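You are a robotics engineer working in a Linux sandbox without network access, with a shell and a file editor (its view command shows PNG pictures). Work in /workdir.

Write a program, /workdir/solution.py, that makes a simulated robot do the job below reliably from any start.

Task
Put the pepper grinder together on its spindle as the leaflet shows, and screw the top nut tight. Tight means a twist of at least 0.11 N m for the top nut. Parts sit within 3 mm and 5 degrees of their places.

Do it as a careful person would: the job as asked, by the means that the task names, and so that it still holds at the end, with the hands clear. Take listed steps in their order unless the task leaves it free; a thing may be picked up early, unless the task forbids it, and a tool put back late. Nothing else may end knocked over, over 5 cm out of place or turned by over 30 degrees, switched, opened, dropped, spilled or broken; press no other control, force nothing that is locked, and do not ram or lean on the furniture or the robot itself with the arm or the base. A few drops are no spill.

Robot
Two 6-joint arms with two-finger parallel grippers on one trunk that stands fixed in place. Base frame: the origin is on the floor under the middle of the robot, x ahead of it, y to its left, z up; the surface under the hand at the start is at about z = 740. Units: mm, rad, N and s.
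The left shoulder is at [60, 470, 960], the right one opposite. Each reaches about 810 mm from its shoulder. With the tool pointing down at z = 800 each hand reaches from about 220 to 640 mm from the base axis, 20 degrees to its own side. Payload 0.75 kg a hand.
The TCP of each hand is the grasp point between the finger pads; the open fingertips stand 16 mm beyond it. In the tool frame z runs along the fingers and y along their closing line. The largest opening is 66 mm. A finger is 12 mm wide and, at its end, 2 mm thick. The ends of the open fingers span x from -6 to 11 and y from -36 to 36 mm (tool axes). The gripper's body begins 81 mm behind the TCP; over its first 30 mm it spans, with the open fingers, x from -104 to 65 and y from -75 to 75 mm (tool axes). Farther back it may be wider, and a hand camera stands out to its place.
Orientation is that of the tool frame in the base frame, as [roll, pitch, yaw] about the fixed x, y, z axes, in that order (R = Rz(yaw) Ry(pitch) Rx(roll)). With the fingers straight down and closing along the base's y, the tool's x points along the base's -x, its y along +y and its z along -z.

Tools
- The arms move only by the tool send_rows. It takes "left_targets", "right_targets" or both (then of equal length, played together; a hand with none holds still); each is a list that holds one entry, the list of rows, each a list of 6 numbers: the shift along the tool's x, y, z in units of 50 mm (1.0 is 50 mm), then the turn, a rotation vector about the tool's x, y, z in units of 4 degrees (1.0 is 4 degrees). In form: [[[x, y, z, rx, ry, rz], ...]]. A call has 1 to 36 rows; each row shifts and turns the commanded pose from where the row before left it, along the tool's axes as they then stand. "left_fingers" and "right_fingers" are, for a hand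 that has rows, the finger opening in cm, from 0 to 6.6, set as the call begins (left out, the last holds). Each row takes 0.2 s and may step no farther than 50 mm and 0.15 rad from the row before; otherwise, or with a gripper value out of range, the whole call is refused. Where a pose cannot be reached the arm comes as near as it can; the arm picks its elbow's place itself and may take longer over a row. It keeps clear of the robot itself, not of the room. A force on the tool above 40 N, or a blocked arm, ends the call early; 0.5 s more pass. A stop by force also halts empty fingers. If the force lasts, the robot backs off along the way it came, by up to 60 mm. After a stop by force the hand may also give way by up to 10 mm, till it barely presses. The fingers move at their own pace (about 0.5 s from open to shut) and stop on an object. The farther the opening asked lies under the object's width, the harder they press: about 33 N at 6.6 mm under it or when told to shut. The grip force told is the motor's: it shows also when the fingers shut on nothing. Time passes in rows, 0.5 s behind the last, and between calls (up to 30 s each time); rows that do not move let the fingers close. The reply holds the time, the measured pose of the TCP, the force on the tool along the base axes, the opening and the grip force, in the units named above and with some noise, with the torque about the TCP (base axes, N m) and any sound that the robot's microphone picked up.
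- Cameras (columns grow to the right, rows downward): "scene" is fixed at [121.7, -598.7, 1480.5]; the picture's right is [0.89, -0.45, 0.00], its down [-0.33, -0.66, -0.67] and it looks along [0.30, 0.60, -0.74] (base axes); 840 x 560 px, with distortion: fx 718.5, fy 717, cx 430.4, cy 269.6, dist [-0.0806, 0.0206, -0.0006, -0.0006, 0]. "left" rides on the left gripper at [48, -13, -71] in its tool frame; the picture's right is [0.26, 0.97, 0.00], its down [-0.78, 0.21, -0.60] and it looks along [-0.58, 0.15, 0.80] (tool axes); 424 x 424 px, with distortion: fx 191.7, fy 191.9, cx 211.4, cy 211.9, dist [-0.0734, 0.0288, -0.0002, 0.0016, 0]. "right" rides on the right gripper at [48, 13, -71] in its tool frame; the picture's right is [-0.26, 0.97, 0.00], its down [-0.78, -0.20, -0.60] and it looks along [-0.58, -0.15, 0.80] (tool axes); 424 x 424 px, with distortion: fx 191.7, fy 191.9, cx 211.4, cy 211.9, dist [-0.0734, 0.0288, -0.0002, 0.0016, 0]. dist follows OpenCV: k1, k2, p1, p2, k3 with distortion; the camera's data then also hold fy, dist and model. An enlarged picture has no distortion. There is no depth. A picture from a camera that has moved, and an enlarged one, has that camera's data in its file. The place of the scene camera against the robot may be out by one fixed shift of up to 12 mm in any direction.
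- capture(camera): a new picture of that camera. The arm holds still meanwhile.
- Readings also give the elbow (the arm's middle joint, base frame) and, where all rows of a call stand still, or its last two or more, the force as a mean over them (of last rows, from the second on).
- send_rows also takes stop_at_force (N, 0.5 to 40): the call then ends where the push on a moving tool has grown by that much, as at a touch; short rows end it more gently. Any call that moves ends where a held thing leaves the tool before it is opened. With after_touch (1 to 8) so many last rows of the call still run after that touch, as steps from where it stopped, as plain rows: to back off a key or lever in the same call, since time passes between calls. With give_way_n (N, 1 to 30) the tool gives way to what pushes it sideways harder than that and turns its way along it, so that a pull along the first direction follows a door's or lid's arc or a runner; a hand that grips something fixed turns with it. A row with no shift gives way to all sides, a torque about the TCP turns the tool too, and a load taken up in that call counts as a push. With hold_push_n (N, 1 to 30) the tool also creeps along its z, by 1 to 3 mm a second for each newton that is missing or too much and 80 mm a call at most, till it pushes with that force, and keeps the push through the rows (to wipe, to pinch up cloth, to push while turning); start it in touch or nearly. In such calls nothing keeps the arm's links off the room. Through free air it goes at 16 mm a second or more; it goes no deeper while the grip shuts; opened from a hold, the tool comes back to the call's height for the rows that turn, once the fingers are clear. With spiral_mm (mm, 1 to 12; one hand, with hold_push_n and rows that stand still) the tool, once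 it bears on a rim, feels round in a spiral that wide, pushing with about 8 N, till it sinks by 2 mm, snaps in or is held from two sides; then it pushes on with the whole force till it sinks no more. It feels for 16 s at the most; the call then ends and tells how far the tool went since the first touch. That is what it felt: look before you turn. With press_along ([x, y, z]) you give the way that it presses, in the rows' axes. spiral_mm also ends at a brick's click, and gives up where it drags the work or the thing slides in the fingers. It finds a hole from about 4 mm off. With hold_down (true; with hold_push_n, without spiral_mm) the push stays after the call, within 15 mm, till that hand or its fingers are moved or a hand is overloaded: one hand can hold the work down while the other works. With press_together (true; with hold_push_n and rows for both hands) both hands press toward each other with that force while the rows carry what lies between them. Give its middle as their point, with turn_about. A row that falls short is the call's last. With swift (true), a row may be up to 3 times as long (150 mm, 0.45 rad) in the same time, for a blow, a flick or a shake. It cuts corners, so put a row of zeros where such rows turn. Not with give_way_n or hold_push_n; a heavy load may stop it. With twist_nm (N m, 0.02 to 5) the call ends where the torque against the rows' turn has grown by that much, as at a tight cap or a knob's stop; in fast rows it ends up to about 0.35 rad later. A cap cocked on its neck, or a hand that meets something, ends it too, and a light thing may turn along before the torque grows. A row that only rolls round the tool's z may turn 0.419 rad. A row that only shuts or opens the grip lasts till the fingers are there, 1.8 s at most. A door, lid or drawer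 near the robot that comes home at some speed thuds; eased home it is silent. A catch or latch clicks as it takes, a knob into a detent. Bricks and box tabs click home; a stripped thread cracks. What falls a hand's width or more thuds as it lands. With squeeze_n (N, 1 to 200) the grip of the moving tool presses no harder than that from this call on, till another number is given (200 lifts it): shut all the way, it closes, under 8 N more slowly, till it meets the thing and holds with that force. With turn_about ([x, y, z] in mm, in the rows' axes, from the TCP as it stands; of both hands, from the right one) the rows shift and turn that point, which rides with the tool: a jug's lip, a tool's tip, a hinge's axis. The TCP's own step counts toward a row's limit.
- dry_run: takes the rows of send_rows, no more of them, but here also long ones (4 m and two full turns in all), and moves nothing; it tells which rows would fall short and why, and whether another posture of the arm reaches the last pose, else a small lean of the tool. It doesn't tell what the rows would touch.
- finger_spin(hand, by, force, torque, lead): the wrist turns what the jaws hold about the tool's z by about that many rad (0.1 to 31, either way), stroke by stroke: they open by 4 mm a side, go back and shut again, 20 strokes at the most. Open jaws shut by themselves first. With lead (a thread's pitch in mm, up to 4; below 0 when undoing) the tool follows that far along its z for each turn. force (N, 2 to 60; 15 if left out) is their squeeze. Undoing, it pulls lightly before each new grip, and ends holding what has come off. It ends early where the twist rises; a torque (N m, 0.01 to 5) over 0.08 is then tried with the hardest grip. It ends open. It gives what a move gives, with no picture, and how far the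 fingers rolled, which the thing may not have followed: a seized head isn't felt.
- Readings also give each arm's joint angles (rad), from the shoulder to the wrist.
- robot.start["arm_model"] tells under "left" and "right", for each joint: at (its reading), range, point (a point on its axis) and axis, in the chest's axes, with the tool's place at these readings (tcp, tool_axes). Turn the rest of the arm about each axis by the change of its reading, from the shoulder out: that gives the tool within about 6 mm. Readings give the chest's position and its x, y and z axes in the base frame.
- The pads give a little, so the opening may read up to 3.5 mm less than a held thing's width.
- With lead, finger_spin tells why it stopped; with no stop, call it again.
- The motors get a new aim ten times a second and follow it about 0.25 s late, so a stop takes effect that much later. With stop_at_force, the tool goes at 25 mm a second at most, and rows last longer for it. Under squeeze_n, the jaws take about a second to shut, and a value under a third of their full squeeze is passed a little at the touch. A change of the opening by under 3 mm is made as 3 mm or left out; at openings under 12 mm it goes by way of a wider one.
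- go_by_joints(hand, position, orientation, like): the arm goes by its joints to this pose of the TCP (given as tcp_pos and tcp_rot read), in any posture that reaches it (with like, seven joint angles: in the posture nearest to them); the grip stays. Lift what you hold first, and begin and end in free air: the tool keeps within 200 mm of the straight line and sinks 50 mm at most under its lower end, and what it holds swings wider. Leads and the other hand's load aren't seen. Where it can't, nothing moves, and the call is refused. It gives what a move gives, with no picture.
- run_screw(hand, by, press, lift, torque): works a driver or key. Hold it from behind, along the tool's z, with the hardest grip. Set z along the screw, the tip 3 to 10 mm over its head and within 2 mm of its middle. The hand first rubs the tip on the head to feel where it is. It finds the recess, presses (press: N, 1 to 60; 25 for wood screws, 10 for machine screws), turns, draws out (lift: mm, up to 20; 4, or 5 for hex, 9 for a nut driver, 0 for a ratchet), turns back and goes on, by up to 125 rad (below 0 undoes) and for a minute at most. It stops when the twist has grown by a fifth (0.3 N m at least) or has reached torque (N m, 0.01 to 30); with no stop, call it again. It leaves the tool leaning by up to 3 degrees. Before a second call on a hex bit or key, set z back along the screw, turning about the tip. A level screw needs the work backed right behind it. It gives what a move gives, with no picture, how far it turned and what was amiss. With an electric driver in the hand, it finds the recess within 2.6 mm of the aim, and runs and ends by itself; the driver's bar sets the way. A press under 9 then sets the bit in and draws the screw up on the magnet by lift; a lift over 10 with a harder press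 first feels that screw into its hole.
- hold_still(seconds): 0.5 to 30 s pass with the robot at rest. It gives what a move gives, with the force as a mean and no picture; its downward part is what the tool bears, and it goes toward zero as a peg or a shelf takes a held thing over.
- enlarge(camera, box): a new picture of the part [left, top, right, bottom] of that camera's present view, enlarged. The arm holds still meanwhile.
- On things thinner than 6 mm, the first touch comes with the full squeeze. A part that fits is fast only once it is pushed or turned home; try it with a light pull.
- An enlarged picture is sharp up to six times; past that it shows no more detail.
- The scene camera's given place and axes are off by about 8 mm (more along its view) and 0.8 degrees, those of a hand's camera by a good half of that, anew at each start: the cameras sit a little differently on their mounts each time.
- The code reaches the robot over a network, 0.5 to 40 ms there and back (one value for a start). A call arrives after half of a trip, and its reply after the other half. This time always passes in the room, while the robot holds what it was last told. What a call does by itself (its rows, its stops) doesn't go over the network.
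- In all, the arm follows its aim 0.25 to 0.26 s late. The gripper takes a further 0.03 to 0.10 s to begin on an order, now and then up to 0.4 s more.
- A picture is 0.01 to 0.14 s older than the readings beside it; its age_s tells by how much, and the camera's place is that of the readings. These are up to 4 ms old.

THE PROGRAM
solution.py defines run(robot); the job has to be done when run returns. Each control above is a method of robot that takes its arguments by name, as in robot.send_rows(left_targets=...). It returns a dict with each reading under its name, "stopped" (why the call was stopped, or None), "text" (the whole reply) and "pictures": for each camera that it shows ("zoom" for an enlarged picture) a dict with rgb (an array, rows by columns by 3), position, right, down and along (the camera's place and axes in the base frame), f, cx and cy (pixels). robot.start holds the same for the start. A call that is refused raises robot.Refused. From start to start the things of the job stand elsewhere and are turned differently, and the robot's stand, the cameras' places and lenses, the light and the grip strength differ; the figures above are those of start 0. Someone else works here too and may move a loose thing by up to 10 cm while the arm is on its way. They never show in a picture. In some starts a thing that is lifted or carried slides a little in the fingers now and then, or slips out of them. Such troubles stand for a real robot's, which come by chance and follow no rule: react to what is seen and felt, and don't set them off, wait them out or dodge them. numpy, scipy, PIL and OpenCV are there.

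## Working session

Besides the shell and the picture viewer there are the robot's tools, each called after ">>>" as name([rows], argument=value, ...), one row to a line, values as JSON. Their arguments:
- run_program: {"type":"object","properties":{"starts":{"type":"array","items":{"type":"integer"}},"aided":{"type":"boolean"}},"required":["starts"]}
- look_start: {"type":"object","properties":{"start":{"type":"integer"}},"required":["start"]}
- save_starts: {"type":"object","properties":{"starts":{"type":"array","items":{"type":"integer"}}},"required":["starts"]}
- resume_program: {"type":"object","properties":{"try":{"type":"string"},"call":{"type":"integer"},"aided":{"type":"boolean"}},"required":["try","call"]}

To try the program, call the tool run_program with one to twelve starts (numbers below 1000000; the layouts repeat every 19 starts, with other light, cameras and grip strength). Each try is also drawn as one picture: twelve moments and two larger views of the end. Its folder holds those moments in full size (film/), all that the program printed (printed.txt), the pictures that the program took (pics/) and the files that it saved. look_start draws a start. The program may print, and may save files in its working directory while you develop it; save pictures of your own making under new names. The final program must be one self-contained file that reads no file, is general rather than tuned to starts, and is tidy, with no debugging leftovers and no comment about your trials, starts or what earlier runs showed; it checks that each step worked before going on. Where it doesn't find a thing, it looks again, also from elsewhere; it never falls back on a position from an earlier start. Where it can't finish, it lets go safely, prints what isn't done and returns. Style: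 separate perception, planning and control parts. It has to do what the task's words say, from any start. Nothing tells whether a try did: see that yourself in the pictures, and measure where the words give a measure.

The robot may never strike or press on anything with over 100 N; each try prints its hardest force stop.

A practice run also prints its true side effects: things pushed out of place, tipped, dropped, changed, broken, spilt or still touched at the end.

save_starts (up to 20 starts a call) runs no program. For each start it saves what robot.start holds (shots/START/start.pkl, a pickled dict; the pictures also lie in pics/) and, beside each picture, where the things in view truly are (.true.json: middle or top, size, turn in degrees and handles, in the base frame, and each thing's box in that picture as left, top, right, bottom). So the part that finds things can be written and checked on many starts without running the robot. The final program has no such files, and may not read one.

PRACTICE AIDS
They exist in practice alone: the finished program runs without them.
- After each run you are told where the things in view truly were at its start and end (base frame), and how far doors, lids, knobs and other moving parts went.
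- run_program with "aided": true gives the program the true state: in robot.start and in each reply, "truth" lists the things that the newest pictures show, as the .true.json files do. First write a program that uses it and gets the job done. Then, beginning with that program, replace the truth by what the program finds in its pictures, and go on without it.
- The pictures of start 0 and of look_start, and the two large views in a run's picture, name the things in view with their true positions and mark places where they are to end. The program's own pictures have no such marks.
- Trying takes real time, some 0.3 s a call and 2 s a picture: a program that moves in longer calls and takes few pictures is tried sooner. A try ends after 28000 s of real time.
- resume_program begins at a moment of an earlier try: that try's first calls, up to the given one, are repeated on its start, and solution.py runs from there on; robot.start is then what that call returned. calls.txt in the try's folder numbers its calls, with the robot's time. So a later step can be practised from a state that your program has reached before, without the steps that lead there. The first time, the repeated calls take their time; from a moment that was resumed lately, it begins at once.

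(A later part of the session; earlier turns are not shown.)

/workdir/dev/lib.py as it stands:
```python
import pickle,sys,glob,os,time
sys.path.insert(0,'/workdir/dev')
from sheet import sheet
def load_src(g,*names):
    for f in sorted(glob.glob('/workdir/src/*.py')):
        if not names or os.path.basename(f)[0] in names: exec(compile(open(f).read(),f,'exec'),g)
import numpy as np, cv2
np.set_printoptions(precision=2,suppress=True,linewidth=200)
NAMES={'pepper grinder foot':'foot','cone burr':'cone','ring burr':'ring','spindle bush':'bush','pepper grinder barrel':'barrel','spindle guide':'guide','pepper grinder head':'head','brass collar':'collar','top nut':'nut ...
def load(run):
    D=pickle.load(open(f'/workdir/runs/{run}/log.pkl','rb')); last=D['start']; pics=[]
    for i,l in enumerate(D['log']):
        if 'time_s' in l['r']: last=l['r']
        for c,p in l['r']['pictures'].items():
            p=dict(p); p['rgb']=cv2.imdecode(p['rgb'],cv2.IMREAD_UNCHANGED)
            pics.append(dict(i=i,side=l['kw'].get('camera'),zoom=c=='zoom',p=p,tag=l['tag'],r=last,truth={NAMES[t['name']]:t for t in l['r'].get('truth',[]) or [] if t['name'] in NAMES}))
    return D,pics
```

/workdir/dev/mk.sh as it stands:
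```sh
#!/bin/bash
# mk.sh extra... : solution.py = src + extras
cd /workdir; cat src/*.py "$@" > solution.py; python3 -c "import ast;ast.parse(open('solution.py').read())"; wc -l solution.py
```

```bash
cd /workdir && cat src/g_task.py
```

```text
# ======================================================================================
# The job
# ======================================================================================

# x, y (to the hand's own side), z, yaw (likewise) and tilt in degrees
SURVEY = [(340, 330, 1030, 0, 15), (420, 300, 1035, -90, 5), (420, 200, 1035, -150, 0), (390, 0, 1030, -50, 20),
          (380, 100, 1030, -10, 28), (320, 90, 1030, 0, 0), (340, 80, 1030, 70, 0), (330, 150, 970, -20, 35)]
FAR_LOOK = (300, 480, 1050, 60, 0)
PARKING = (280, 450, 1050, 0, 0)
FREE_STEP, LOADED_STEP = 45.0, 28.0
SEARCH_HEIGHT = 960.0
MIN_FIT = 0.3
MAX_SETBACKS = 25
ENTRY_OFFSETS = [(0, 0, 0), (0, 0, 0), (0.7, 0, 0), (-0.7, 0, 0), (0, 0.7, 0), (0, -0.7, 0)]
START_PUSH = 5.0
TIGHT_TWIST = 0.2
LOOSE_GAP, ENGAGED_GAP, SEATED_GAP = 6.0, 4.8, 1.5


def station(side, x, y, z, yaw, tilt):
    sign = SIDES[side]
    return pose(hand_turn(sign * np.radians(yaw), np.radians(tilt)), [x, sign * y, z])


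class Job:
    def __init__(self, robot):
        self.robot = robot
        self.world = World(robot.start)
        self.planner = Planner(self.world)
        self.arms = {side: Arm(robot, side, model) for side, model in self.world.calibration.models.items()}
        self.working = None
        self.foot_placed = self.tight = False

    def run(self):
        self.survey()
        setbacks = 0
        while not self.tight:
            try:
                self.recover()
                self.next_step()
            except Setback as setback:
                print(f"Setback: {setback}")
                setbacks += 1
                if setbacks > MAX_SETBACKS:
                    raise Failure("too much went wrong") from setback
                if self.working:
                    self.planner.shun(self.working.side, self.working.aim)

    def next_step(self):
        name = self.world.next_part() if self.foot_placed else "foot"
        if name is None:
            self.tighten()
        elif not upright(self.world.places[name]):
            self.stand_up(name)
        elif name == "foot":
            self.place_foot()
        else:
            self.fit(name)

    def recover(self):
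        """Get back to empty hands and a known place for each part."""
        carriers = [arm for arm in self.arms.values() if arm.part]
        for arm in carriers:
            self.check_grip(arm)
        for name in self.world.missing():
            if all(name != arm.part for arm in carriers):
                self.find(name)
        for arm in carriers:
            self.put_back(arm)

    def finish(self):
        """Leave the hands empty and clear of the work."""
        for arm in self.arms.values():
            if arm.part:
                try:
                    self.put_back(arm)
                except (Setback, Failure, self.robot.Refused):
                    arm.fingers(FULL_OPENING)
                    arm.part = None
        self.rise()
        with contextlib.suppress(Setback, Failure):
            self.use(None)

    def undone(self):
        steps = [f"fit the {PARTS[name].title}" for name in list(PARTS)[1:] if name not in self.world.stack]
        return steps + ["tighten the top nut"] * (not self.tight)

    # ---- moving about and looking

    def use(self, side):
        """Park the arm that has worked unless it is this one, and give this one."""
        if self.working and self.working.side != side:
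            self.go(self.working, station(self.working.side, *PARKING))
        self.working = self.arms.get(side)
        return self.working

    def go(self, arm, goal, width=None):
        opening, step = max(arm.opening, width or 0), LOADED_STEP if arm.part else FREE_STEP
        if not arm.travel(self.planner.route(arm.side, arm.aim, goal, opening, step, arm.load), width):
            raise Setback(f"the {arm.side} hand was stopped on its way")

    def rise(self):
        """Take the working hand and its load above all that may stand on the table."""
        arm = self.working
        if arm:
            lowest = transform(arm.aim, np.vstack([arm.load, np.zeros(3)]))[:, 2].min()
            arm.travel(self.planner.leg(arm.side, arm.aim, shifted(arm.aim, max(SEARCH_HEIGHT - lowest, 0) * UP), 20))

    def survey(self):
        looks = []
        for arm in self.arms.values():
            start = arm.aim
            arm.straight(pose(start[:3, :3], [min(start[0, 3], 300), start[1, 3] + 30 * SIDES[arm.side], 1045]), FREE_STEP)
            arm.travel(self.planner.leg(arm.side, arm.aim, station(arm.side, *PARKING), FREE_STEP), FULL_OPENING)
        for side, arm in self.arms.items():
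            for where in SURVEY:
                arm.travel(self.planner.leg(side, arm.aim, station(side, *where), FREE_STEP))
                view = arm.view()
                looks.append((view, view.search([(name, rests(name, 0)) for name in PARTS], 0.06, within_work_area)))
            arm.straight(shifted(arm.aim, 70 * UP), FREE_STEP)
            arm.travel(self.planner.leg(side, arm.aim, station(side, *PARKING), FREE_STEP))
        self.world.survey(looks)

    def find(self, name):
        """Look for a part, first round where it was last seen, then all over the table."""
        world = self.world
        spot = world.last_seen.get(name, world.area.mean(0))
        sides = [side for side, arm in sorted(self.arms.items(), key=lambda item: item[1] is not self.working)
                 if not arm.part]
        stops = [(side, tool) for side in sides for tool in self.planner.lookouts(side, spot)]
        stops += [(side, station(side, *where)) for side in sides[::-1] for where in SURVEY + [FAR_LOOK]]
        fits, closer_looks = [], 6
        while stops:
            side, tool = stops.pop(0)
            self.rise()
            arm = self.use(side)
            self.go(arm, tool, FULL_OPENING)
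            view = arm.view()
            unsure = []
            for fit in world.candidates(view, name):
                agreeing = [other for other in fits if same_place(name, other.place, fit.place)]
                if fit.score + sum(other.score for other in agreeing) > (SURE if upright(fit.place) else 1.0):
                    world.places[name] = fit.place
                    self.foot_placed &= name != "foot"
                    return
                if not agreeing:
                    unsure.append(fit.place[:2, 3])
                fits.append(fit)
            if unsure and closer_looks:
                closer_looks -= 1
                stops[:0] = [(side, tool) for tool in self.planner.lookouts(side, unsure[0])[:2]]
            if name == world.next_part() and "foot" in world.places:
                fit = view.locate_threaded(name, world.seat(name), world.bodies("foot"))
                if fit.score > 0.5:
                    world.take_in(name, fit.place)
                    return
        raise Failure(f"the {PARTS[name].title} was not found")

    def look_at(self, view, name):
        """Where the loose part stands exactly."""
        world = self.world
        place = world.places[name]
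        fit = view.locate(shape(name), place, 8, world.bodies(name), tilt=view.leeway(place, 0.004))
        if fit.score < MIN_FIT:
            world.forget(name)
            raise Setback(f"the {PARTS[name].title} is not where it was")
        world.places[name] = fit.place
        for other in world.gone(view):
            if view.locate(shape(other), world.places[other], 5, world.bodies(other)).score < MIN_FIT:
                world.forget(other)
                raise Setback(f"the {PARTS[other].title} is not where it was")
        return fit.place

    # ---- picking up and putting down

    def pick(self, name, grasp):
        world, arm = self.world, self.use(grasp.side)
        self.go(arm, shifted(grasp.tool, hover_height(name) * UP), open_width(name))
        arm.correct(1.0)
        expected, place = world.places[name], self.look_at(arm.view(), name)
        world.forget(name)
        self.take(arm, name, place, turn_onto(expected[:3, 2], place[:3, 2]) @ grasp.tool[:3, :3])
        threaded = "foot" in world.places and off_axis(place, world.places["foot"]) < 15
        arm.straight(shifted(arm.aim, (40 + threaded * (TABLE_Z + SPINDLE_TOP - place[2, 3])) * UP), 8)
        self.measure_hold(arm, arm.view())
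        if upright(place) and not well_held(name, arm.hold):
            raise Setback(f"the {PARTS[name].title} does not sit well in the fingers")
        return arm

    def take(self, arm, name, place, rotation):
        """Come down on a part that has just been seen at this place, and grip it."""
        goal = grip_poses(name, place, rotation)
        arm.straight(shifted(goal, 8 * UP), 12)
        arm.correct(1.0)
        if arm.settle(goal, pad_point(name), 14, 0.7 if name == "nut" else 1.0):
            arm.fingers(0)
            if grips(arm.opening, name):
                arm.part, arm.hold = name, between_pads(name, inverse(arm.tool) @ place)
                return
            arm.fingers(open_width(name))
        arm.straight(shifted(goal, hover_height(name) * UP), 20)
        raise Setback(f"the fingers did not get hold of the {PARTS[name].title}")

    def check_grip(self, arm):
        if not grips(arm.opening, arm.part):
            name, arm.part = arm.part, None
            self.world.last_seen[name] = arm.tool[:2, 3]
            raise Setback(f"the {PARTS[name].title} slipped out of the fingers")

    def measure_hold(self, arm, view):
        """Find how the part sits in the fingers."""
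        self.check_grip(arm)
        fit = view.locate_held(arm.part, arm.hold)
        if fit.score < MIN_FIT:
            raise Setback(f"the {PARTS[arm.part].title} is not seen in the fingers")
        arm.hold = fit.place

    def place_foot(self):
        """Stand the foot where both hands can work on it."""
        move = "barrel" not in self.world.stack and self.planner.work_spot()
        if move:
            self.carry("foot", *move)
        self.foot_placed = True

    def stand_up(self, name):
        """Stand a fallen part up, which may take more than one grip."""
        for _ in range(4):
            grasp, self.world.places[name] = self.planner.righting(name)
            self.put_back(self.pick(name, grasp))
            if upright(self.world.places[name]):
                return
        raise Failure(f"the {PARTS[name].title} could not be stood up")

    def carry(self, name, spot, grasp):
        arm = self.pick(name, grasp)
        grasp = self.planner.on_table(arm.side, name, arm.hold, spot, self.world.bodies())
        if np.isinf(grasp.cost):
            raise Setback(f"the {PARTS[name].title} cannot be put there with this grip")
        self.set_down(arm, grasp.tool)

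    def put_back(self, arm):
        spots = self.planner.resting_spots(arm.part, self.world.last_seen[arm.part])
        grasp = self.planner.putting_down(arm.side, arm.part, arm.hold, spots)
        if np.isinf(grasp.cost):
            raise Failure(f"there is no room to put the {PARTS[arm.part].title} down")
        self.set_down(self.use(arm.side), grasp.tool)

    def set_down(self, arm, tool):
        """Let go of the held part about at this pose of the hand, and see how it has come to rest."""
        name, place = arm.part, tool @ arm.hold
        self.go(arm, shifted(tool, 40 * UP))
        arm.correct(1.0)
        self.measure_hold(arm, arm.view())
        goal = holding_pose(arm.hold, tool[:3, :3], place)
        arm.straight(shifted(goal, 10 * UP), 10)
        arm.correct(1.0)
        arm.settle(shifted(goal, 3 * UP), arm.hold[:3, 3], 12, 2.0)
        arm.straight(shifted(goal, -2 * UP), 2)
        self.world.places[name] = standing(arm.bottom)
        self.let_go(arm, hover_height(name) + 10)
        if place[2, 2] > 0.999:
            self.look_at(arm.view(), name)
        else:
            self.world.forget(name)
            self.find(name)

    def let_go(self, arm, rise):
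        arm.fingers(open_width(arm.part))
        arm.part = None
        arm.straight(shifted(arm.aim, rise * UP), 15)

    # ---- threading parts onto the spindle

    def fit(self, name):
        """Fetch a part, thread it onto the spindle and see that it has gone down to its seat."""
        world = self.world
        arm = self.fetch(name)
        grasp = self.planner.on_spindle(arm.side, name, arm.hold, world.places["foot"],
                                        world.bodies("foot", *world.stack))
        if np.isinf(grasp.cost):
            raise Setback(f"the {PARTS[name].title} cannot be threaded with this grip")
        rotation = grasp.tool[:3, :3]
        self.thread(arm, rotation)
        if name == "nut":
            self.stroke(arm, LOOSE_GAP, True)
        else:
            if name == "barrel":
                self.pass_ring(arm, rotation)
            self.lower(arm, rotation, self.planner.stop_height(arm.side, name, arm.hold))
        world.last_seen[name] = world.places["foot"][:2, 3]
        self.let_go(arm, TABLE_Z + SPINDLE_TOP + 50 - arm.aim[2, 3])
        fit = arm.view().locate_threaded(name, world.seat(name), world.bodies("foot"))
        if fit.score < MIN_FIT:
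            raise Setback(f"the {PARTS[name].title} is not seen on the spindle")
        if not world.take_in(name, fit.place):
            raise Setback(f"the {PARTS[name].title} hangs over its seat")

    def fetch(self, name):
        """Pick a part up with a grip that suits the spindle, if need be by way of a better spot."""
        world, planner = self.world, self.planner
        if np.isinf(planner.next_grasp(name, world.places[name]).cost):
            self.carry(name, *planner.relay(name))
        grasp = planner.next_grasp(name, world.places[name])
        if np.isinf(grasp.cost):
            raise Setback(f"the {PARTS[name].title} cannot be fitted from where it stands")
        return self.pick(name, grasp)

    def thread(self, arm, rotation):
        for offset in ENTRY_OFFSETS:
            if self.enter(arm, rotation, self.sight_tip(arm, rotation) + rotation @ offset * [1, 1, 0]):
                return
        raise Setback(f"the {PARTS[arm.part].title} did not go onto the spindle")

    def sight_grinder(self, view, load=()):
        """Bring the grinder's place up to date. False if it is not seen."""
        world, mark = self.world, self.world.landmark()
        others = [*load, *world.bodies(mark, "foot"), (SPINDLE_ROD, world.places["foot"])]
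        fit = view.locate(shape(mark), world.seat(mark), 10, others)
        if fit.score > MIN_FIT:
            world.places["foot"] = pose(position=fit.place[:3, 3] - PARTS[mark].seat * UP)
        return fit.score > MIN_FIT

    def sight_ring(self, view, load):
        """Note how far the ring burr, which has some play, sits off the middle of the foot that was just seen."""
        world = self.world
        others = [*load, *world.bodies("ring", "foot"), (SPINDLE_ROD, world.places["foot"])]
        fit = view.locate(SOLIDS["ring"], world.seat("ring"), 3, others, depth=0.3)
        if fit.score > 0.45:
            world.ring_shift = (fit.place - world.seat("ring"))[:3, 3] * [1, 1, 0]

    def sight_tip(self, arm, rotation):
        """Where the spindle's tip is, from a look at it from either side."""
        world, name = self.world, arm.part
        on_tip = upright_pose(arm.hold, rotation, world.places["foot"][:3, 3] + SPINDLE_TOP * UP)
        sights = []
        for tool in self.planner.tip_looks(arm.side, name, arm.hold, on_tip):
            self.go(arm, tool)
            view = arm.view()
            self.measure_hold(arm, view)
            if name == "nut" and not on_wrist_axis(arm.hold, 1.5):
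                raise Setback("the top nut sits askew in the fingers")
            load = [(SOLIDS[name], view.tool @ arm.hold)]
            seen = self.sight_grinder(view, load)
            if seen and name == "barrel":
                self.sight_ring(view, load)
            end = view.locate(SPINDLE_END, world.places["foot"], 4, load + world.bodies("foot"), depth=1.0)
            if end.score < MIN_FIT:
                if not seen:
                    world.forget("foot")
                raise Setback("the spindle's tip is not seen")
            sights.append((view.camera[:3, 3], transform(end.place, SPINDLE_TOP * UP)))
        tip = crossing(sights)
        world.places["foot"] = standing(tip)
        return tip

    def enter(self, arm, rotation, tip):
        """Set the held part over the tip and push it on a little way. False if it does not go on."""
        def over_tip(height):
            return upright_pose(arm.hold, rotation, tip + height * UP)

        arm.follow([over_tip(height) for height in (25, 25, 25, 18, 12, 10)])
        arm.correct(1.0)
        for _ in range(3):
            bottom = arm.hold[:3, 3]
            if not arm.settle(over_tip(2), bottom, 16, 0.5 if SOLIDS[arm.part].r[0] < 5 else 2):
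                return False
            self.measure_hold(arm, arm.view())
            if np.linalg.norm(arm.hold[:2, 3] - bottom[:2]) < 0.6:
                break
        for depth in np.arange(1, 22, 2.0):
            arm.straight(over_tip(-depth), 2)
            if tip[2] - arm.bottom[2] > 6 or arm.push > TOUCH:
                break
        self.check_grip(arm)
        if tip[2] - arm.bottom[2] > (2.5 if arm.part == "nut" else 6):
            return True
        arm.straight(over_tip(25), 10)
        return False

    def lower(self, arm, rotation, height, shift=0.0):
        """Follow the spindle down till the part's bottom is at this height over the table. False if it meets something."""
        low = self.world.places["foot"][:3, 3] + shift + height * UP
        for _ in range(30):
            if arm.bottom[2] < low[2] + 1.5 or arm.push > TOUCH:
                break
            arm.correct(0.6)
            left = transform(arm.aim, arm.hold[:3, 3])[2] - low[2]
            arm.straight(upright_pose(arm.hold, rotation, low + max(left - 15, 0) * UP), 5)
        return arm.bottom[2] < low[2] + 3

    def pass_ring(self, arm, rotation):
        """Steer the barrel, which has little room there, over the ring burr."""
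        world = self.world
        self.lower(arm, rotation, RING_TOP + 12, world.ring_shift)
        for offset in ENTRY_OFFSETS[1:]:
            view = arm.view()
            self.measure_hold(arm, view)
            self.sight_grinder(view, [(SOLIDS["barrel"], view.tool @ arm.hold)])
            world.places["foot"] = standing(world.places["foot"][:3, 3])
            shift = 0.85 * world.ring_shift + 2 * rotation @ offset * [1, 1, 0]
            over_ring = upright_pose(arm.hold, rotation, world.places["foot"][:3, 3] + shift + (RING_TOP + 3) * UP)
            arm.settle(over_ring, arm.hold[:3, 3], 16, 0.6)
            if self.lower(arm, rotation, RING_TOP - 8, shift):
                return
            arm.straight(shifted(over_ring, 22 * UP), 8)

    # ---- the nut

    def tighten(self):
        """Run the nut down with one hand, stroke by stroke, while the other holds the barrel."""
        turning, steadying = self.planner.tightening(self.world.places["foot"])
        arm, holder = self.use(turning.side), self.arms[steadying.side]
        self.go(arm, shifted(turning.tool, hover_height("nut") * UP), open_width("nut"))
        gaps = [self.sight_nut(arm.view(), LOOSE_GAP / 2, 6)[1]]
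        try:
            self.steady(holder, steadying.tool)
            tight = False
            for _ in range(14):
                place, gap = self.sight_nut(arm.view(), gaps[-1], 3)
                self.tight = tight and gap < SEATED_GAP
                if self.tight:
                    return
                gaps.append(gap)
                self.take(arm, "nut", place, turn_onto(arm.tool[:3, 2], -UP) @ arm.tool[:3, :3])
                stalled = len(gaps) > 3 and gaps[-3] - gap < 0.6
                tight = self.stroke(arm, gap, gap > ENGAGED_GAP or (stalled and gap > SEATED_GAP))
                self.let_go(arm, 32)
                arm.roll_to(-ROLL_SPAN, 0.41)
            raise Failure("the top nut did not come tight")
        finally:
            self.withdraw(holder)

    def sight_nut(self, view, gap, reach):
        """The nut's place on the spindle, and how far it is over its seat."""
        world, nut = self.world, SOLIDS["nut"]
        if not self.sight_grinder(view, [(nut, shifted(world.seat("nut"), gap * UP))]):
            world.forget("foot")
            raise Setback("the grinder is not where it was")
        fit = view.locate(nut, shifted(world.seat("nut"), gap * UP), reach, depth=reach / 2)
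        if fit.score < MIN_FIT:
            world.stack.remove("nut")
            raise Setback("the top nut is not seen on the spindle")
        return fit.place, fit.place[2, 3] - world.seat("nut")[2, 3]

    def steady(self, holder, tool):
        """Grip the barrel from the side."""
        holder.travel(self.planner.swing(holder.side, holder.aim, backed_off(tool)), FULL_OPENING)
        holder.correct(1.0)
        fit = holder.view().locate(GRINDER, self.world.places["foot"], 10, depth=5.0, tilt=0.03)
        if fit.score < MIN_FIT:
            raise Setback("the other hand does not see the barrel")
        goal = steady_poses(fit.place, turn_onto(UP, fit.place[:3, 2]) @ tool[:3, :3])
        for stop in (backed_off(goal), goal):
            holder.straight(stop, 10)
            holder.correct(1.0)
        if holder.settle(goal, STEADY_PAD, 10, 1.0):
            holder.fingers(0)
        if not grips(holder.opening, "barrel", STEADY_HEIGHT - PARTS["barrel"].seat):
            raise Setback("the other hand did not get hold of the barrel")

    def withdraw(self, holder):
        holder.fingers(FULL_OPENING)
        holder.straight(backed_off(holder.aim), 15)
        holder.travel(self.planner.swing(holder.side, holder.aim, station(holder.side, *PARKING)))

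    def stroke(self, arm, gap, pushing):
        """Turn the held nut as far as the wrist goes. True if it has come tight."""
        if pushing:
            arm.bear_down(START_PUSH)
            arm.roll_to(ROLL_SPAN, 0.3, hold_push_n=START_PUSH, twist_nm=TIGHT_TWIST)
            arm.ease_off()
            return False
        twists = [0.0]
        while arm.roll < ROLL_SPAN - 0.05:
            if not arm.roll_to(min(arm.roll + (0.3 if gap < SEATED_GAP else 1.8), ROLL_SPAN), 0.2):
                return False
            twists.append(arm.twist)
            if min(twists[-2:]) > TIGHT_TWIST:
                return True
        return False


def grips(opening, name, height=None):
    """Whether shut fingers at this opening have the part between them; the pads give a little."""
    solid = SOLIDS[name]
    width = grip_width(name) if height is None else 2 * solid.r[np.abs(solid.z - height) < 15].max()
    return -4.8 < opening - width < 3


def on_wrist_axis(hold, leeway=1.0):
    return np.hypot(*hold[:2, 3]) < 1.6 * leeway and np.hypot(*hold[:2, 2]) < 0.05 * leeway


def well_held(name, hold):
    slid = grip_point(name, hold)[2] - PARTS[name].pad
    return slid < PARTS[name].play and (name != "nut" or on_wrist_axis(hold))


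def between_pads(name, hold):
    """A part's pose in the tool frame once the pads have centred it and set it square to them."""
    grip = grip_point(name, hold) * [1, 0, 1]
    rotation = turn_onto(hold[:3, 2], unit(hold[:3, 2] * [1, 0, 1])) @ hold[:3, :3]
    return pose(rotation, grip - PARTS[name].grip * rotation[:, 2])


def run(robot):
    job = Job(robot)
    try:
        job.run()
    except (Failure, robot.Refused) as failure:
        print(f"Stopped: {failure}")
    job.finish()
    print("Not done: " + ", ".join(job.undone()) if job.undone() else "The grinder is together and its top nut is tight.")
```

```bash
cd /workdir && dev/mk.sh dev/dbg.py && cat dev/t_survey.py | head -60; cat dev/t_plan.py | head -40; ls runs | tail -20; df -h . | tail -1
```

```text
2165 solution.py
"""replay surveys offline with the present code"""
import sys; sys.path.insert(0,'/workdir/dev')
from replay import *
for run in sys.argv[1:]:
    D,M,V,T=views(run,'survey'); w=World(D['start']); looks=[]
    for v in V:
        v.model=w.calibration.models[v.side]; looks.append((v,v.search([(n,rests(n,0)) for n in PARTS],0.06,within_work_area)))
    w.survey(looks)
    d={n:p[:2,3]-T[n][:2] for n,p in w.places.items() if n in T}; m=np.median(list(d.values()),0)
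    cnt={n:sum(s.mark==k for s in w.calibration.sightings) for n,k in w.marks.items()}
    print(run,'missing',w.missing(),'offset',m,'worst %.1f'%max(np.linalg.norm(x-m) for x in d.values()),{n:cnt.get(n) for n in PARTS},'wall %.0f'%w.wall,flush=True)
exec(open('/workdir/dev/replay.py').read())
L=pickle.load(open('/workdir/dev/layouts.pkl','rb')); start=pickle.load(open('/workdir/shots/0/start.pkl','rb'))
def desc(g):
    t=g.tool; return '%s%d/%d(%.1f)'%(g.side[0],round(np.degrees(np.arccos(min(1,-t[2,2])))),round(np.degrees(np.arctan2(-t[0,1],t[1,1]))),g.cost)
for s in map(int,sys.argv[1:]):
    T,wall=L[s]; t0=time.time(); W=World(start); W.places={n:standing(p) for n,p in T.items()}; W.wall=wall-4
    c=np.vstack([transform(p,so.shell()) for so,p in W.bodies()])[:,:2]; W.area=np.array([c.min(0),c.max(0)]); P=Planner(W)
    out=[f'{s}: wall {wall:.0f} foot {T["foot"]}']; mv=P.work_spot()
    if mv: out.append(f'->{mv[0][:2,3].round()} {desc(mv[1])}'); W.places['foot']=mv[0]
    out.append('T[%s %s]'%tuple(map(desc,P.tightening(W.places['foot']))))
    for n in list(PARTS)[1:]:
        if n not in W.places: continue
        g=P.next_grasp(n,W.places[n])
        if np.isinf(g.cost):
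            try: sp,g=P.relay(n); out.append(f'RELAY {T[n]} {desc(g)}'); g=P.next_grasp(n,sp)
            except Failure as e: out.append(f'FAIL {n} {T[n]}'); del W.places[n]; continue
        out.append(n[:2]+':'+desc(g)); del W.places[n]; W.stack.append(n)
    print(*out,'%.0fs'%(time.time()-t0))
025_start9
026_start14
027_start0
027_start14
027_start2
027_start3
027_start5
027_start9
028_start0
028_start14
028_start2
028_start3
028_start5
028_start9
029_start10
029_start12
029_start13
029_start15
029_start6
029_start8
/dev/vda        252G  7.7G   74G  10% /
```

```bash
cd /workdir && cat dev/replay.py | head -50; timeout 550 python3 dev/t_survey.py 028_start0 028_start2 029_start10 029_start12 029_start13 029_start15 029_start6 029_start8
```

```text
import sys; sys.path.insert(0,'/workdir/dev')
from lib import *
load_src(globals())
class Fake:
    def __init__(s,p): s.p=p
    def capture(s,camera): return dict(pictures={camera:s.p['p']})
class RView(View):
    def __init__(s,p,zs,model,opening=66):
        View.__init__(s,Fake(p),p['side'],model,opening); s.zs=[Picture(z['p']) for z in zs]; s.rec=p
    def zoom(s,points):
        best=max(s.zs+[s.wide],key=lambda z:z.focal[0]*z.shows(z.project(points)).mean()**6)
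        return best
def views(run,tag=None):
    D,P=load(run); M={s:ArmModel(D['start'],s) for s in SIDES}; V=[]
    for i,p in enumerate(P):
        if p['zoom'] or (tag and not p['tag'].startswith(tag)): continue
        zs=[]
        for z in P[i+1:]:
            if not z['zoom']: break
            zs.append(z)
        V.append(RView(p,zs,M[p['side']],p['r'][p['side']+'_opening']))
    T={NAMES[t['name']]:np.array(t['centre']) for t in D['start']['truth'] if t['name'] in NAMES}
    for p in P:
        for n,t in p['truth'].items(): T.setdefault(n,np.array(t['centre']))
    return D,M,V,T
def draw(pic,solid,place,hidden=lambda p:np.zeros(len(p),bool),im=None,col=(0,255,0),k=1):
    if im is None: im=cv2.resize(pic.rgb.astype(np.uint8),None,fx=k,fy=k,interpolation=cv2.INTER_CUBIC)
    for u,v in (outline(pic,solid,place,hidden).pixels+.5)*k-.5: cv2.circle(im,(int(u*16),int(v*16)),12,col,-1,cv2.LINE_AA,4)
    return im
028_start0 missing [] offset [ 0.98 -1.57] worst 2.6 {'foot': 8, 'cone': 8, 'ring': 10, 'bush': 11, 'barrel': 5, 'guide': 9, 'head': 11, 'collar': 14, 'nut': 12} wall 575
028_start2 missing [] offset [ 3.12 -6.35] worst 6.3 {'foot': 8, 'cone': 14, 'ring': 11, 'bush': 8, 'barrel': 4, 'guide': 10, 'head': 7, 'collar': 15, 'nut': 11} wall 576
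029_start10 missing [] offset [1.   3.18] worst 3.2 {'foot': 10, 'cone': 14, 'ring': 7, 'bush': 12, 'barrel': 6, 'guide': 11, 'head': 13, 'collar': 11, 'nut': 6} wall 567
029_start12 missing [] offset [-5.5  -4.29] worst 4.0 {'foot': 7, 'cone': 5, 'ring': 5, 'bush': 5, 'barrel': 5, 'guide': 8, 'head': 10, 'collar': 8, 'nut': 6} wall 465
029_start13 missing [] offset [ 2.92 -1.03] worst 0.8 {'foot': 6, 'cone': 12, 'ring': 11, 'bush': 9, 'barrel': 8, 'guide': 14, 'head': 13, 'collar': 9, 'nut': 12} wall 580
029_start15 missing [] offset [-0.4   4.72] worst 4.6 {'foot': 8, 'cone': 7, 'ring': 8, 'bush': 3, 'barrel': 5, 'guide': 9, 'head': 10, 'collar': 7, 'nut': 5} wall 574
029_start6 missing [] offset [ 1.95 -1.27] worst 3.1 {'foot': 11, 'cone': 14, 'ring': 11, 'bush': 10, 'barrel': 12, 'guide': 7, 'head': 8, 'collar': 11, 'nut': 14} wall 577
029_start8 missing [] offset [-2.87  2.75] worst 1.8 {'foot': 13, 'cone': 7, 'ring': 10, 'bush': 7, 'barrel': 13, 'guide': 12, 'head': 11, 'collar': 10, 'nut': 12} wall 627
```

>>> run_program(starts=[2,6,8,10,12,13], aided=true)

```text
start 2: the program ran to its end; ended at 824 s after 775 calls; force stops 0; side effects: none; picture: runs/030_start2/film.png
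truly, at the start (base frame, mm): pepper grinder foot middle [340.0, 161.0, 823.0], turned -146.0 degrees; cone burr middle [486.0, 37.0, 749.0], turned -58.0 degrees; ring burr middle [481.0, -183.0, 748.0], turned 147.0 degrees; spindle bush middle [462.0, 176.0, 752.0], turned -172.0 degrees; pepper grinder barrel middle [448.0, 416.0, 787.0], turned 173.0 degrees; spindle guide middle [392.0, -183.0, 747.0], turned -133.0 degrees; pepper grinder head middle [497.0, 320.0, 756.0], turned 5.0 degrees; brass collar middle [535.0, -28.0, 744.0], turned -61.0 degrees; top nut middle [532.0, 136.0, 750.0], turned 123.0 degrees; leaflet middle [674.0, -15.0, 873.0], turned -90.0 degrees; leaflet middle [666.0, 410.0, 873.0], turned 90.0 degrees
truly, at the end (base frame, mm): pepper grinder foot middle [342.0, 162.0, 823.0], turned -150.0 degrees; pepper grinder barrel middle [343.0, 162.0, 801.0], turned -39.0 degrees; spindle guide middle [342.0, 162.0, 849.0], turned 166.0 degrees; pepper grinder head middle [342.0, 162.0, 873.0], turned 23.0 degrees; brass collar middle [342.0, 162.0, 893.0], turned 4.0 degrees; top nut middle [342.0, 162.0, 907.0], turned 120.0 degrees
Setback: the right hand was stopped on its way
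Setback: the ring burr slipped out of the fingers
Setback: the ring burr is not where it was
Setback: the left hand was stopped on its way
Setback: the barrel slipped out of the fingers
Setback: the top nut does not sit well in the fingers
The grinder is together and its top nut is tight.

start 6: the program ran to its end; ended at 793 s after 793 calls; force stops 0; side effects: none; picture: runs/030_start6/film.png
truly, at the start (base frame, mm): pepper grinder foot middle [410.0, -124.0, 823.0], turned 58.0 degrees; cone burr middle [481.0, 39.0, 749.0], turned 88.0 degrees; ring burr middle [425.0, -204.0, 748.0], turned 172.0 degrees; spindle bush middle [392.0, 3.0, 752.0], turned 57.0 degrees; pepper grinder barrel middle [428.0, 124.0, 787.0], turned 63.0 degrees; spindle guide middle [313.0, -176.0, 747.0], turned -150.0 degrees; pepper grinder head middle [384.0, 265.0, 756.0], turned -160.0 degrees; brass collar middle [481.0, -112.0, 744.0], turned 150.0 degrees; top nut middle [487.0, -34.0, 750.0], turned 3.0 degrees; leaflet middle [674.0, -65.0, 873.0], turned -90.0 degrees; leaflet middle [666.0, 360.0, 873.0], turned 90.0 degrees
truly, at the end (base frame, mm): pepper grinder foot middle [320.0, 45.0, 823.0], turned 33.0 degrees; pepper grinder barrel middle [319.0, 46.0, 801.0], turned 55.0 degrees; spindle guide middle [320.0, 45.0, 849.0], turned 140.0 degrees; pepper grinder head middle [320.0, 45.0, 873.0], turned 110.0 degrees; brass collar middle [320.0, 45.0, 893.0], turned 124.0 degrees; top nut middle [320.0, 45.0, 907.0], turned 144.0 degrees
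Setback: the top nut does not sit well in the fingers
The grinder is together and its top nut is tight.

start 8: the program ran to its end; ended at 931 s after 873 calls; force stops 0; side effects: none; picture: runs/030_start8/film.png
truly, at the start (base frame, mm): pepper grinder foot middle [479.0, -49.0, 823.0], turned -157.0 degrees; cone burr middle [585.0, 183.0, 749.0], turned -98.0 degrees; ring burr middle [395.0, -37.0, 748.0], turned -1.0 degrees; spindle bush middle [360.0, 209.0, 752.0], turned 137.0 degrees; pepper grinder barrel middle [490.0, 92.0, 787.0], turned -8.0 degrees; spindle guide middle [581.0, 28.0, 747.0], turned -109.0 degrees; pepper grinder head middle [490.0, 226.0, 756.0], turned 40.0 degrees; brass collar middle [486.0, -237.0, 744.0], turned 26.0 degrees; top nut middle [454.0, -126.0, 750.0], turned -88.0 degrees; leaflet middle [716.0, 360.0, 873.0], turned 90.0 degrees; leaflet middle [724.0, -65.0, 873.0], turned -90.0 degrees
truly, at the end (base frame, mm): pepper grinder foot middle [368.0, -110.0, 823.0], turned 176.0 degrees; pepper grinder barrel middle [369.0, -110.0, 801.0], turned 12.0 degrees; spindle guide middle [368.0, -110.0, 849.0], turned -127.0 degrees; pepper grinder head middle [368.0, -110.0, 873.0], turned 84.0 degrees; brass collar middle [368.0, -110.0, 893.0], turned 92.0 degrees; top nut middle [368.0, -110.0, 907.0], turned -70.0 degrees
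Setback: the cone burr slipped out of the fingers
Setback: the spindle bush is not where it was
Setback: the barrel hangs over its seat
Setback: the barrel is not where it was
Setback: the spindle's tip is not seen
The grinder is together and its top nut is tight.

start 10: the program ran to its end; ended at 718 s after 698 calls; force stops 0; side effects: none; picture: runs/030_start10/film.png
truly, at the start (base frame, mm): pepper grinder foot middle [380.0, 135.0, 823.0], turned 50.0 degrees; cone burr middle [409.0, 30.0, 749.0], turned -81.0 degrees; ring burr middle [331.0, -215.0, 748.0], turned 85.0 degrees; spindle bush middle [478.0, 43.0, 752.0], turned 119.0 degrees; pepper grinder barrel middle [449.0, 274.0, 787.0], turned 95.0 degrees; spindle guide middle [428.0, -216.0, 747.0], turned 142.0 degrees; pepper grinder head middle [476.0, -102.0, 756.0], turned -128.0 degrees; brass collar middle [394.0, -125.0, 744.0], turned -149.0 degrees; top nut middle [329.0, -76.0, 750.0], turned 103.0 degrees; leaflet middle [674.0, -115.0, 873.0], turned -90.0 degrees
truly, at the end (base frame, mm): pepper grinder foot middle [377.0, -34.0, 823.0], turned 41.0 degrees; pepper grinder barrel middle [376.0, -34.0, 801.0], turned 104.0 degrees; spindle guide middle [377.0, -34.0, 849.0], turned -148.0 degrees; pepper grinder head middle [377.0, -34.0, 873.0], turned -121.0 degrees; brass collar middle [377.0, -34.0, 893.0], turned 156.0 degrees; top nut middle [377.0, -34.0, 907.0], turned -80.0 degrees
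Setback: the ring burr is not where it was
The grinder is together and its top nut is tight.

start 12: the program ran to its end; ended at 706 s after 671 calls; force stops 0; side effects: none; picture: runs/030_start12/film.png
truly, at the start (base frame, mm): pepper grinder foot middle [310.0, 104.0, 823.0], turned 166.0 degrees; cone burr middle [264.0, -336.0, 749.0], turned 45.0 degrees; ring burr middle [306.0, 24.0, 748.0], turned -128.0 degrees; spindle bush middle [286.0, -44.0, 752.0], turned -12.0 degrees; pepper grinder barrel middle [292.0, 226.0, 787.0], turned -23.0 degrees; spindle guide middle [417.0, -290.0, 747.0], turned -62.0 degrees; pepper grinder head middle [403.0, -19.0, 756.0], turned -15.0 degrees; brass collar middle [384.0, -174.0, 744.0], turned -34.0 degrees; top nut middle [307.0, -163.0, 750.0], turned 102.0 degrees; leaflet middle [574.0, -165.0, 873.0], turned -90.0 degrees; leaflet middle [566.0, 260.0, 873.0], turned 90.0 degrees
truly, at the end (base frame, mm): pepper grinder foot middle [310.0, 106.0, 823.0], turned 159.0 degrees; pepper grinder barrel middle [310.0, 105.0, 801.0], turned -62.0 degrees; spindle guide middle [310.0, 105.0, 849.0], turned 35.0 degrees; pepper grinder head middle [311.0, 106.0, 873.0], turned -40.0 degrees; brass collar middle [311.0, 106.0, 893.0], turned 46.0 degrees; top nut middle [310.0, 106.0, 907.0], turned -6.0 degrees; leaflet middle [566.0, 260.0, 873.0], turned 90.0 degrees; wooden gnome middle [560.0, 576.0, 766.0], turned 90.0 degrees; wooden snowman middle [560.0, 638.0, 763.0], turned 90.0 degrees
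Setback: the top nut does not sit well in the fingers
Setback: the fingers did not get hold of the top nut
The grinder is together and its top nut is tight.

start 13: the program ran to its end; ended at 689 s after 687 calls; force stops 0; side effects: none; picture: runs/030_start13/film.png
truly, at the start (base frame, mm): pepper grinder foot middle [346.0, -307.0, 823.0], turned -32.0 degrees; cone burr middle [486.0, -128.0, 749.0], turned -48.0 degrees; ring burr middle [496.0, -284.0, 748.0], turned -79.0 degrees; spindle bush middle [364.0, 77.0, 752.0], turned 85.0 degrees; pepper grinder barrel middle [347.0, -139.0, 787.0], turned 155.0 degrees; spindle guide middle [504.0, -54.0, 747.0], turned 4.0 degrees; pepper grinder head middle [471.0, 124.0, 756.0], turned 179.0 degrees; brass collar middle [534.0, -229.0, 744.0], turned 173.0 degrees; top nut middle [469.0, -217.0, 750.0], turned -51.0 degrees; leaflet middle [674.0, -165.0, 873.0], turned -90.0 degrees
truly, at the end (base frame, mm): pepper grinder foot middle [364.0, -49.0, 823.0], turned -93.0 degrees; pepper grinder barrel middle [365.0, -49.0, 801.0], turned 125.0 degrees; spindle guide middle [364.0, -48.0, 849.0], turned 25.0 degrees; pepper grinder head middle [364.0, -49.0, 873.0], turned 118.0 degrees; brass collar middle [364.0, -48.0, 893.0], turned -131.0 degrees; top nut middle [364.0, -49.0, 907.0], turned -65.0 degrees
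Setback: the right hand was stopped on its way
Setback: the foot slipped out of the fingers
Setback: the right hand has no clear way
The grinder is together and its top nut is tight.
```

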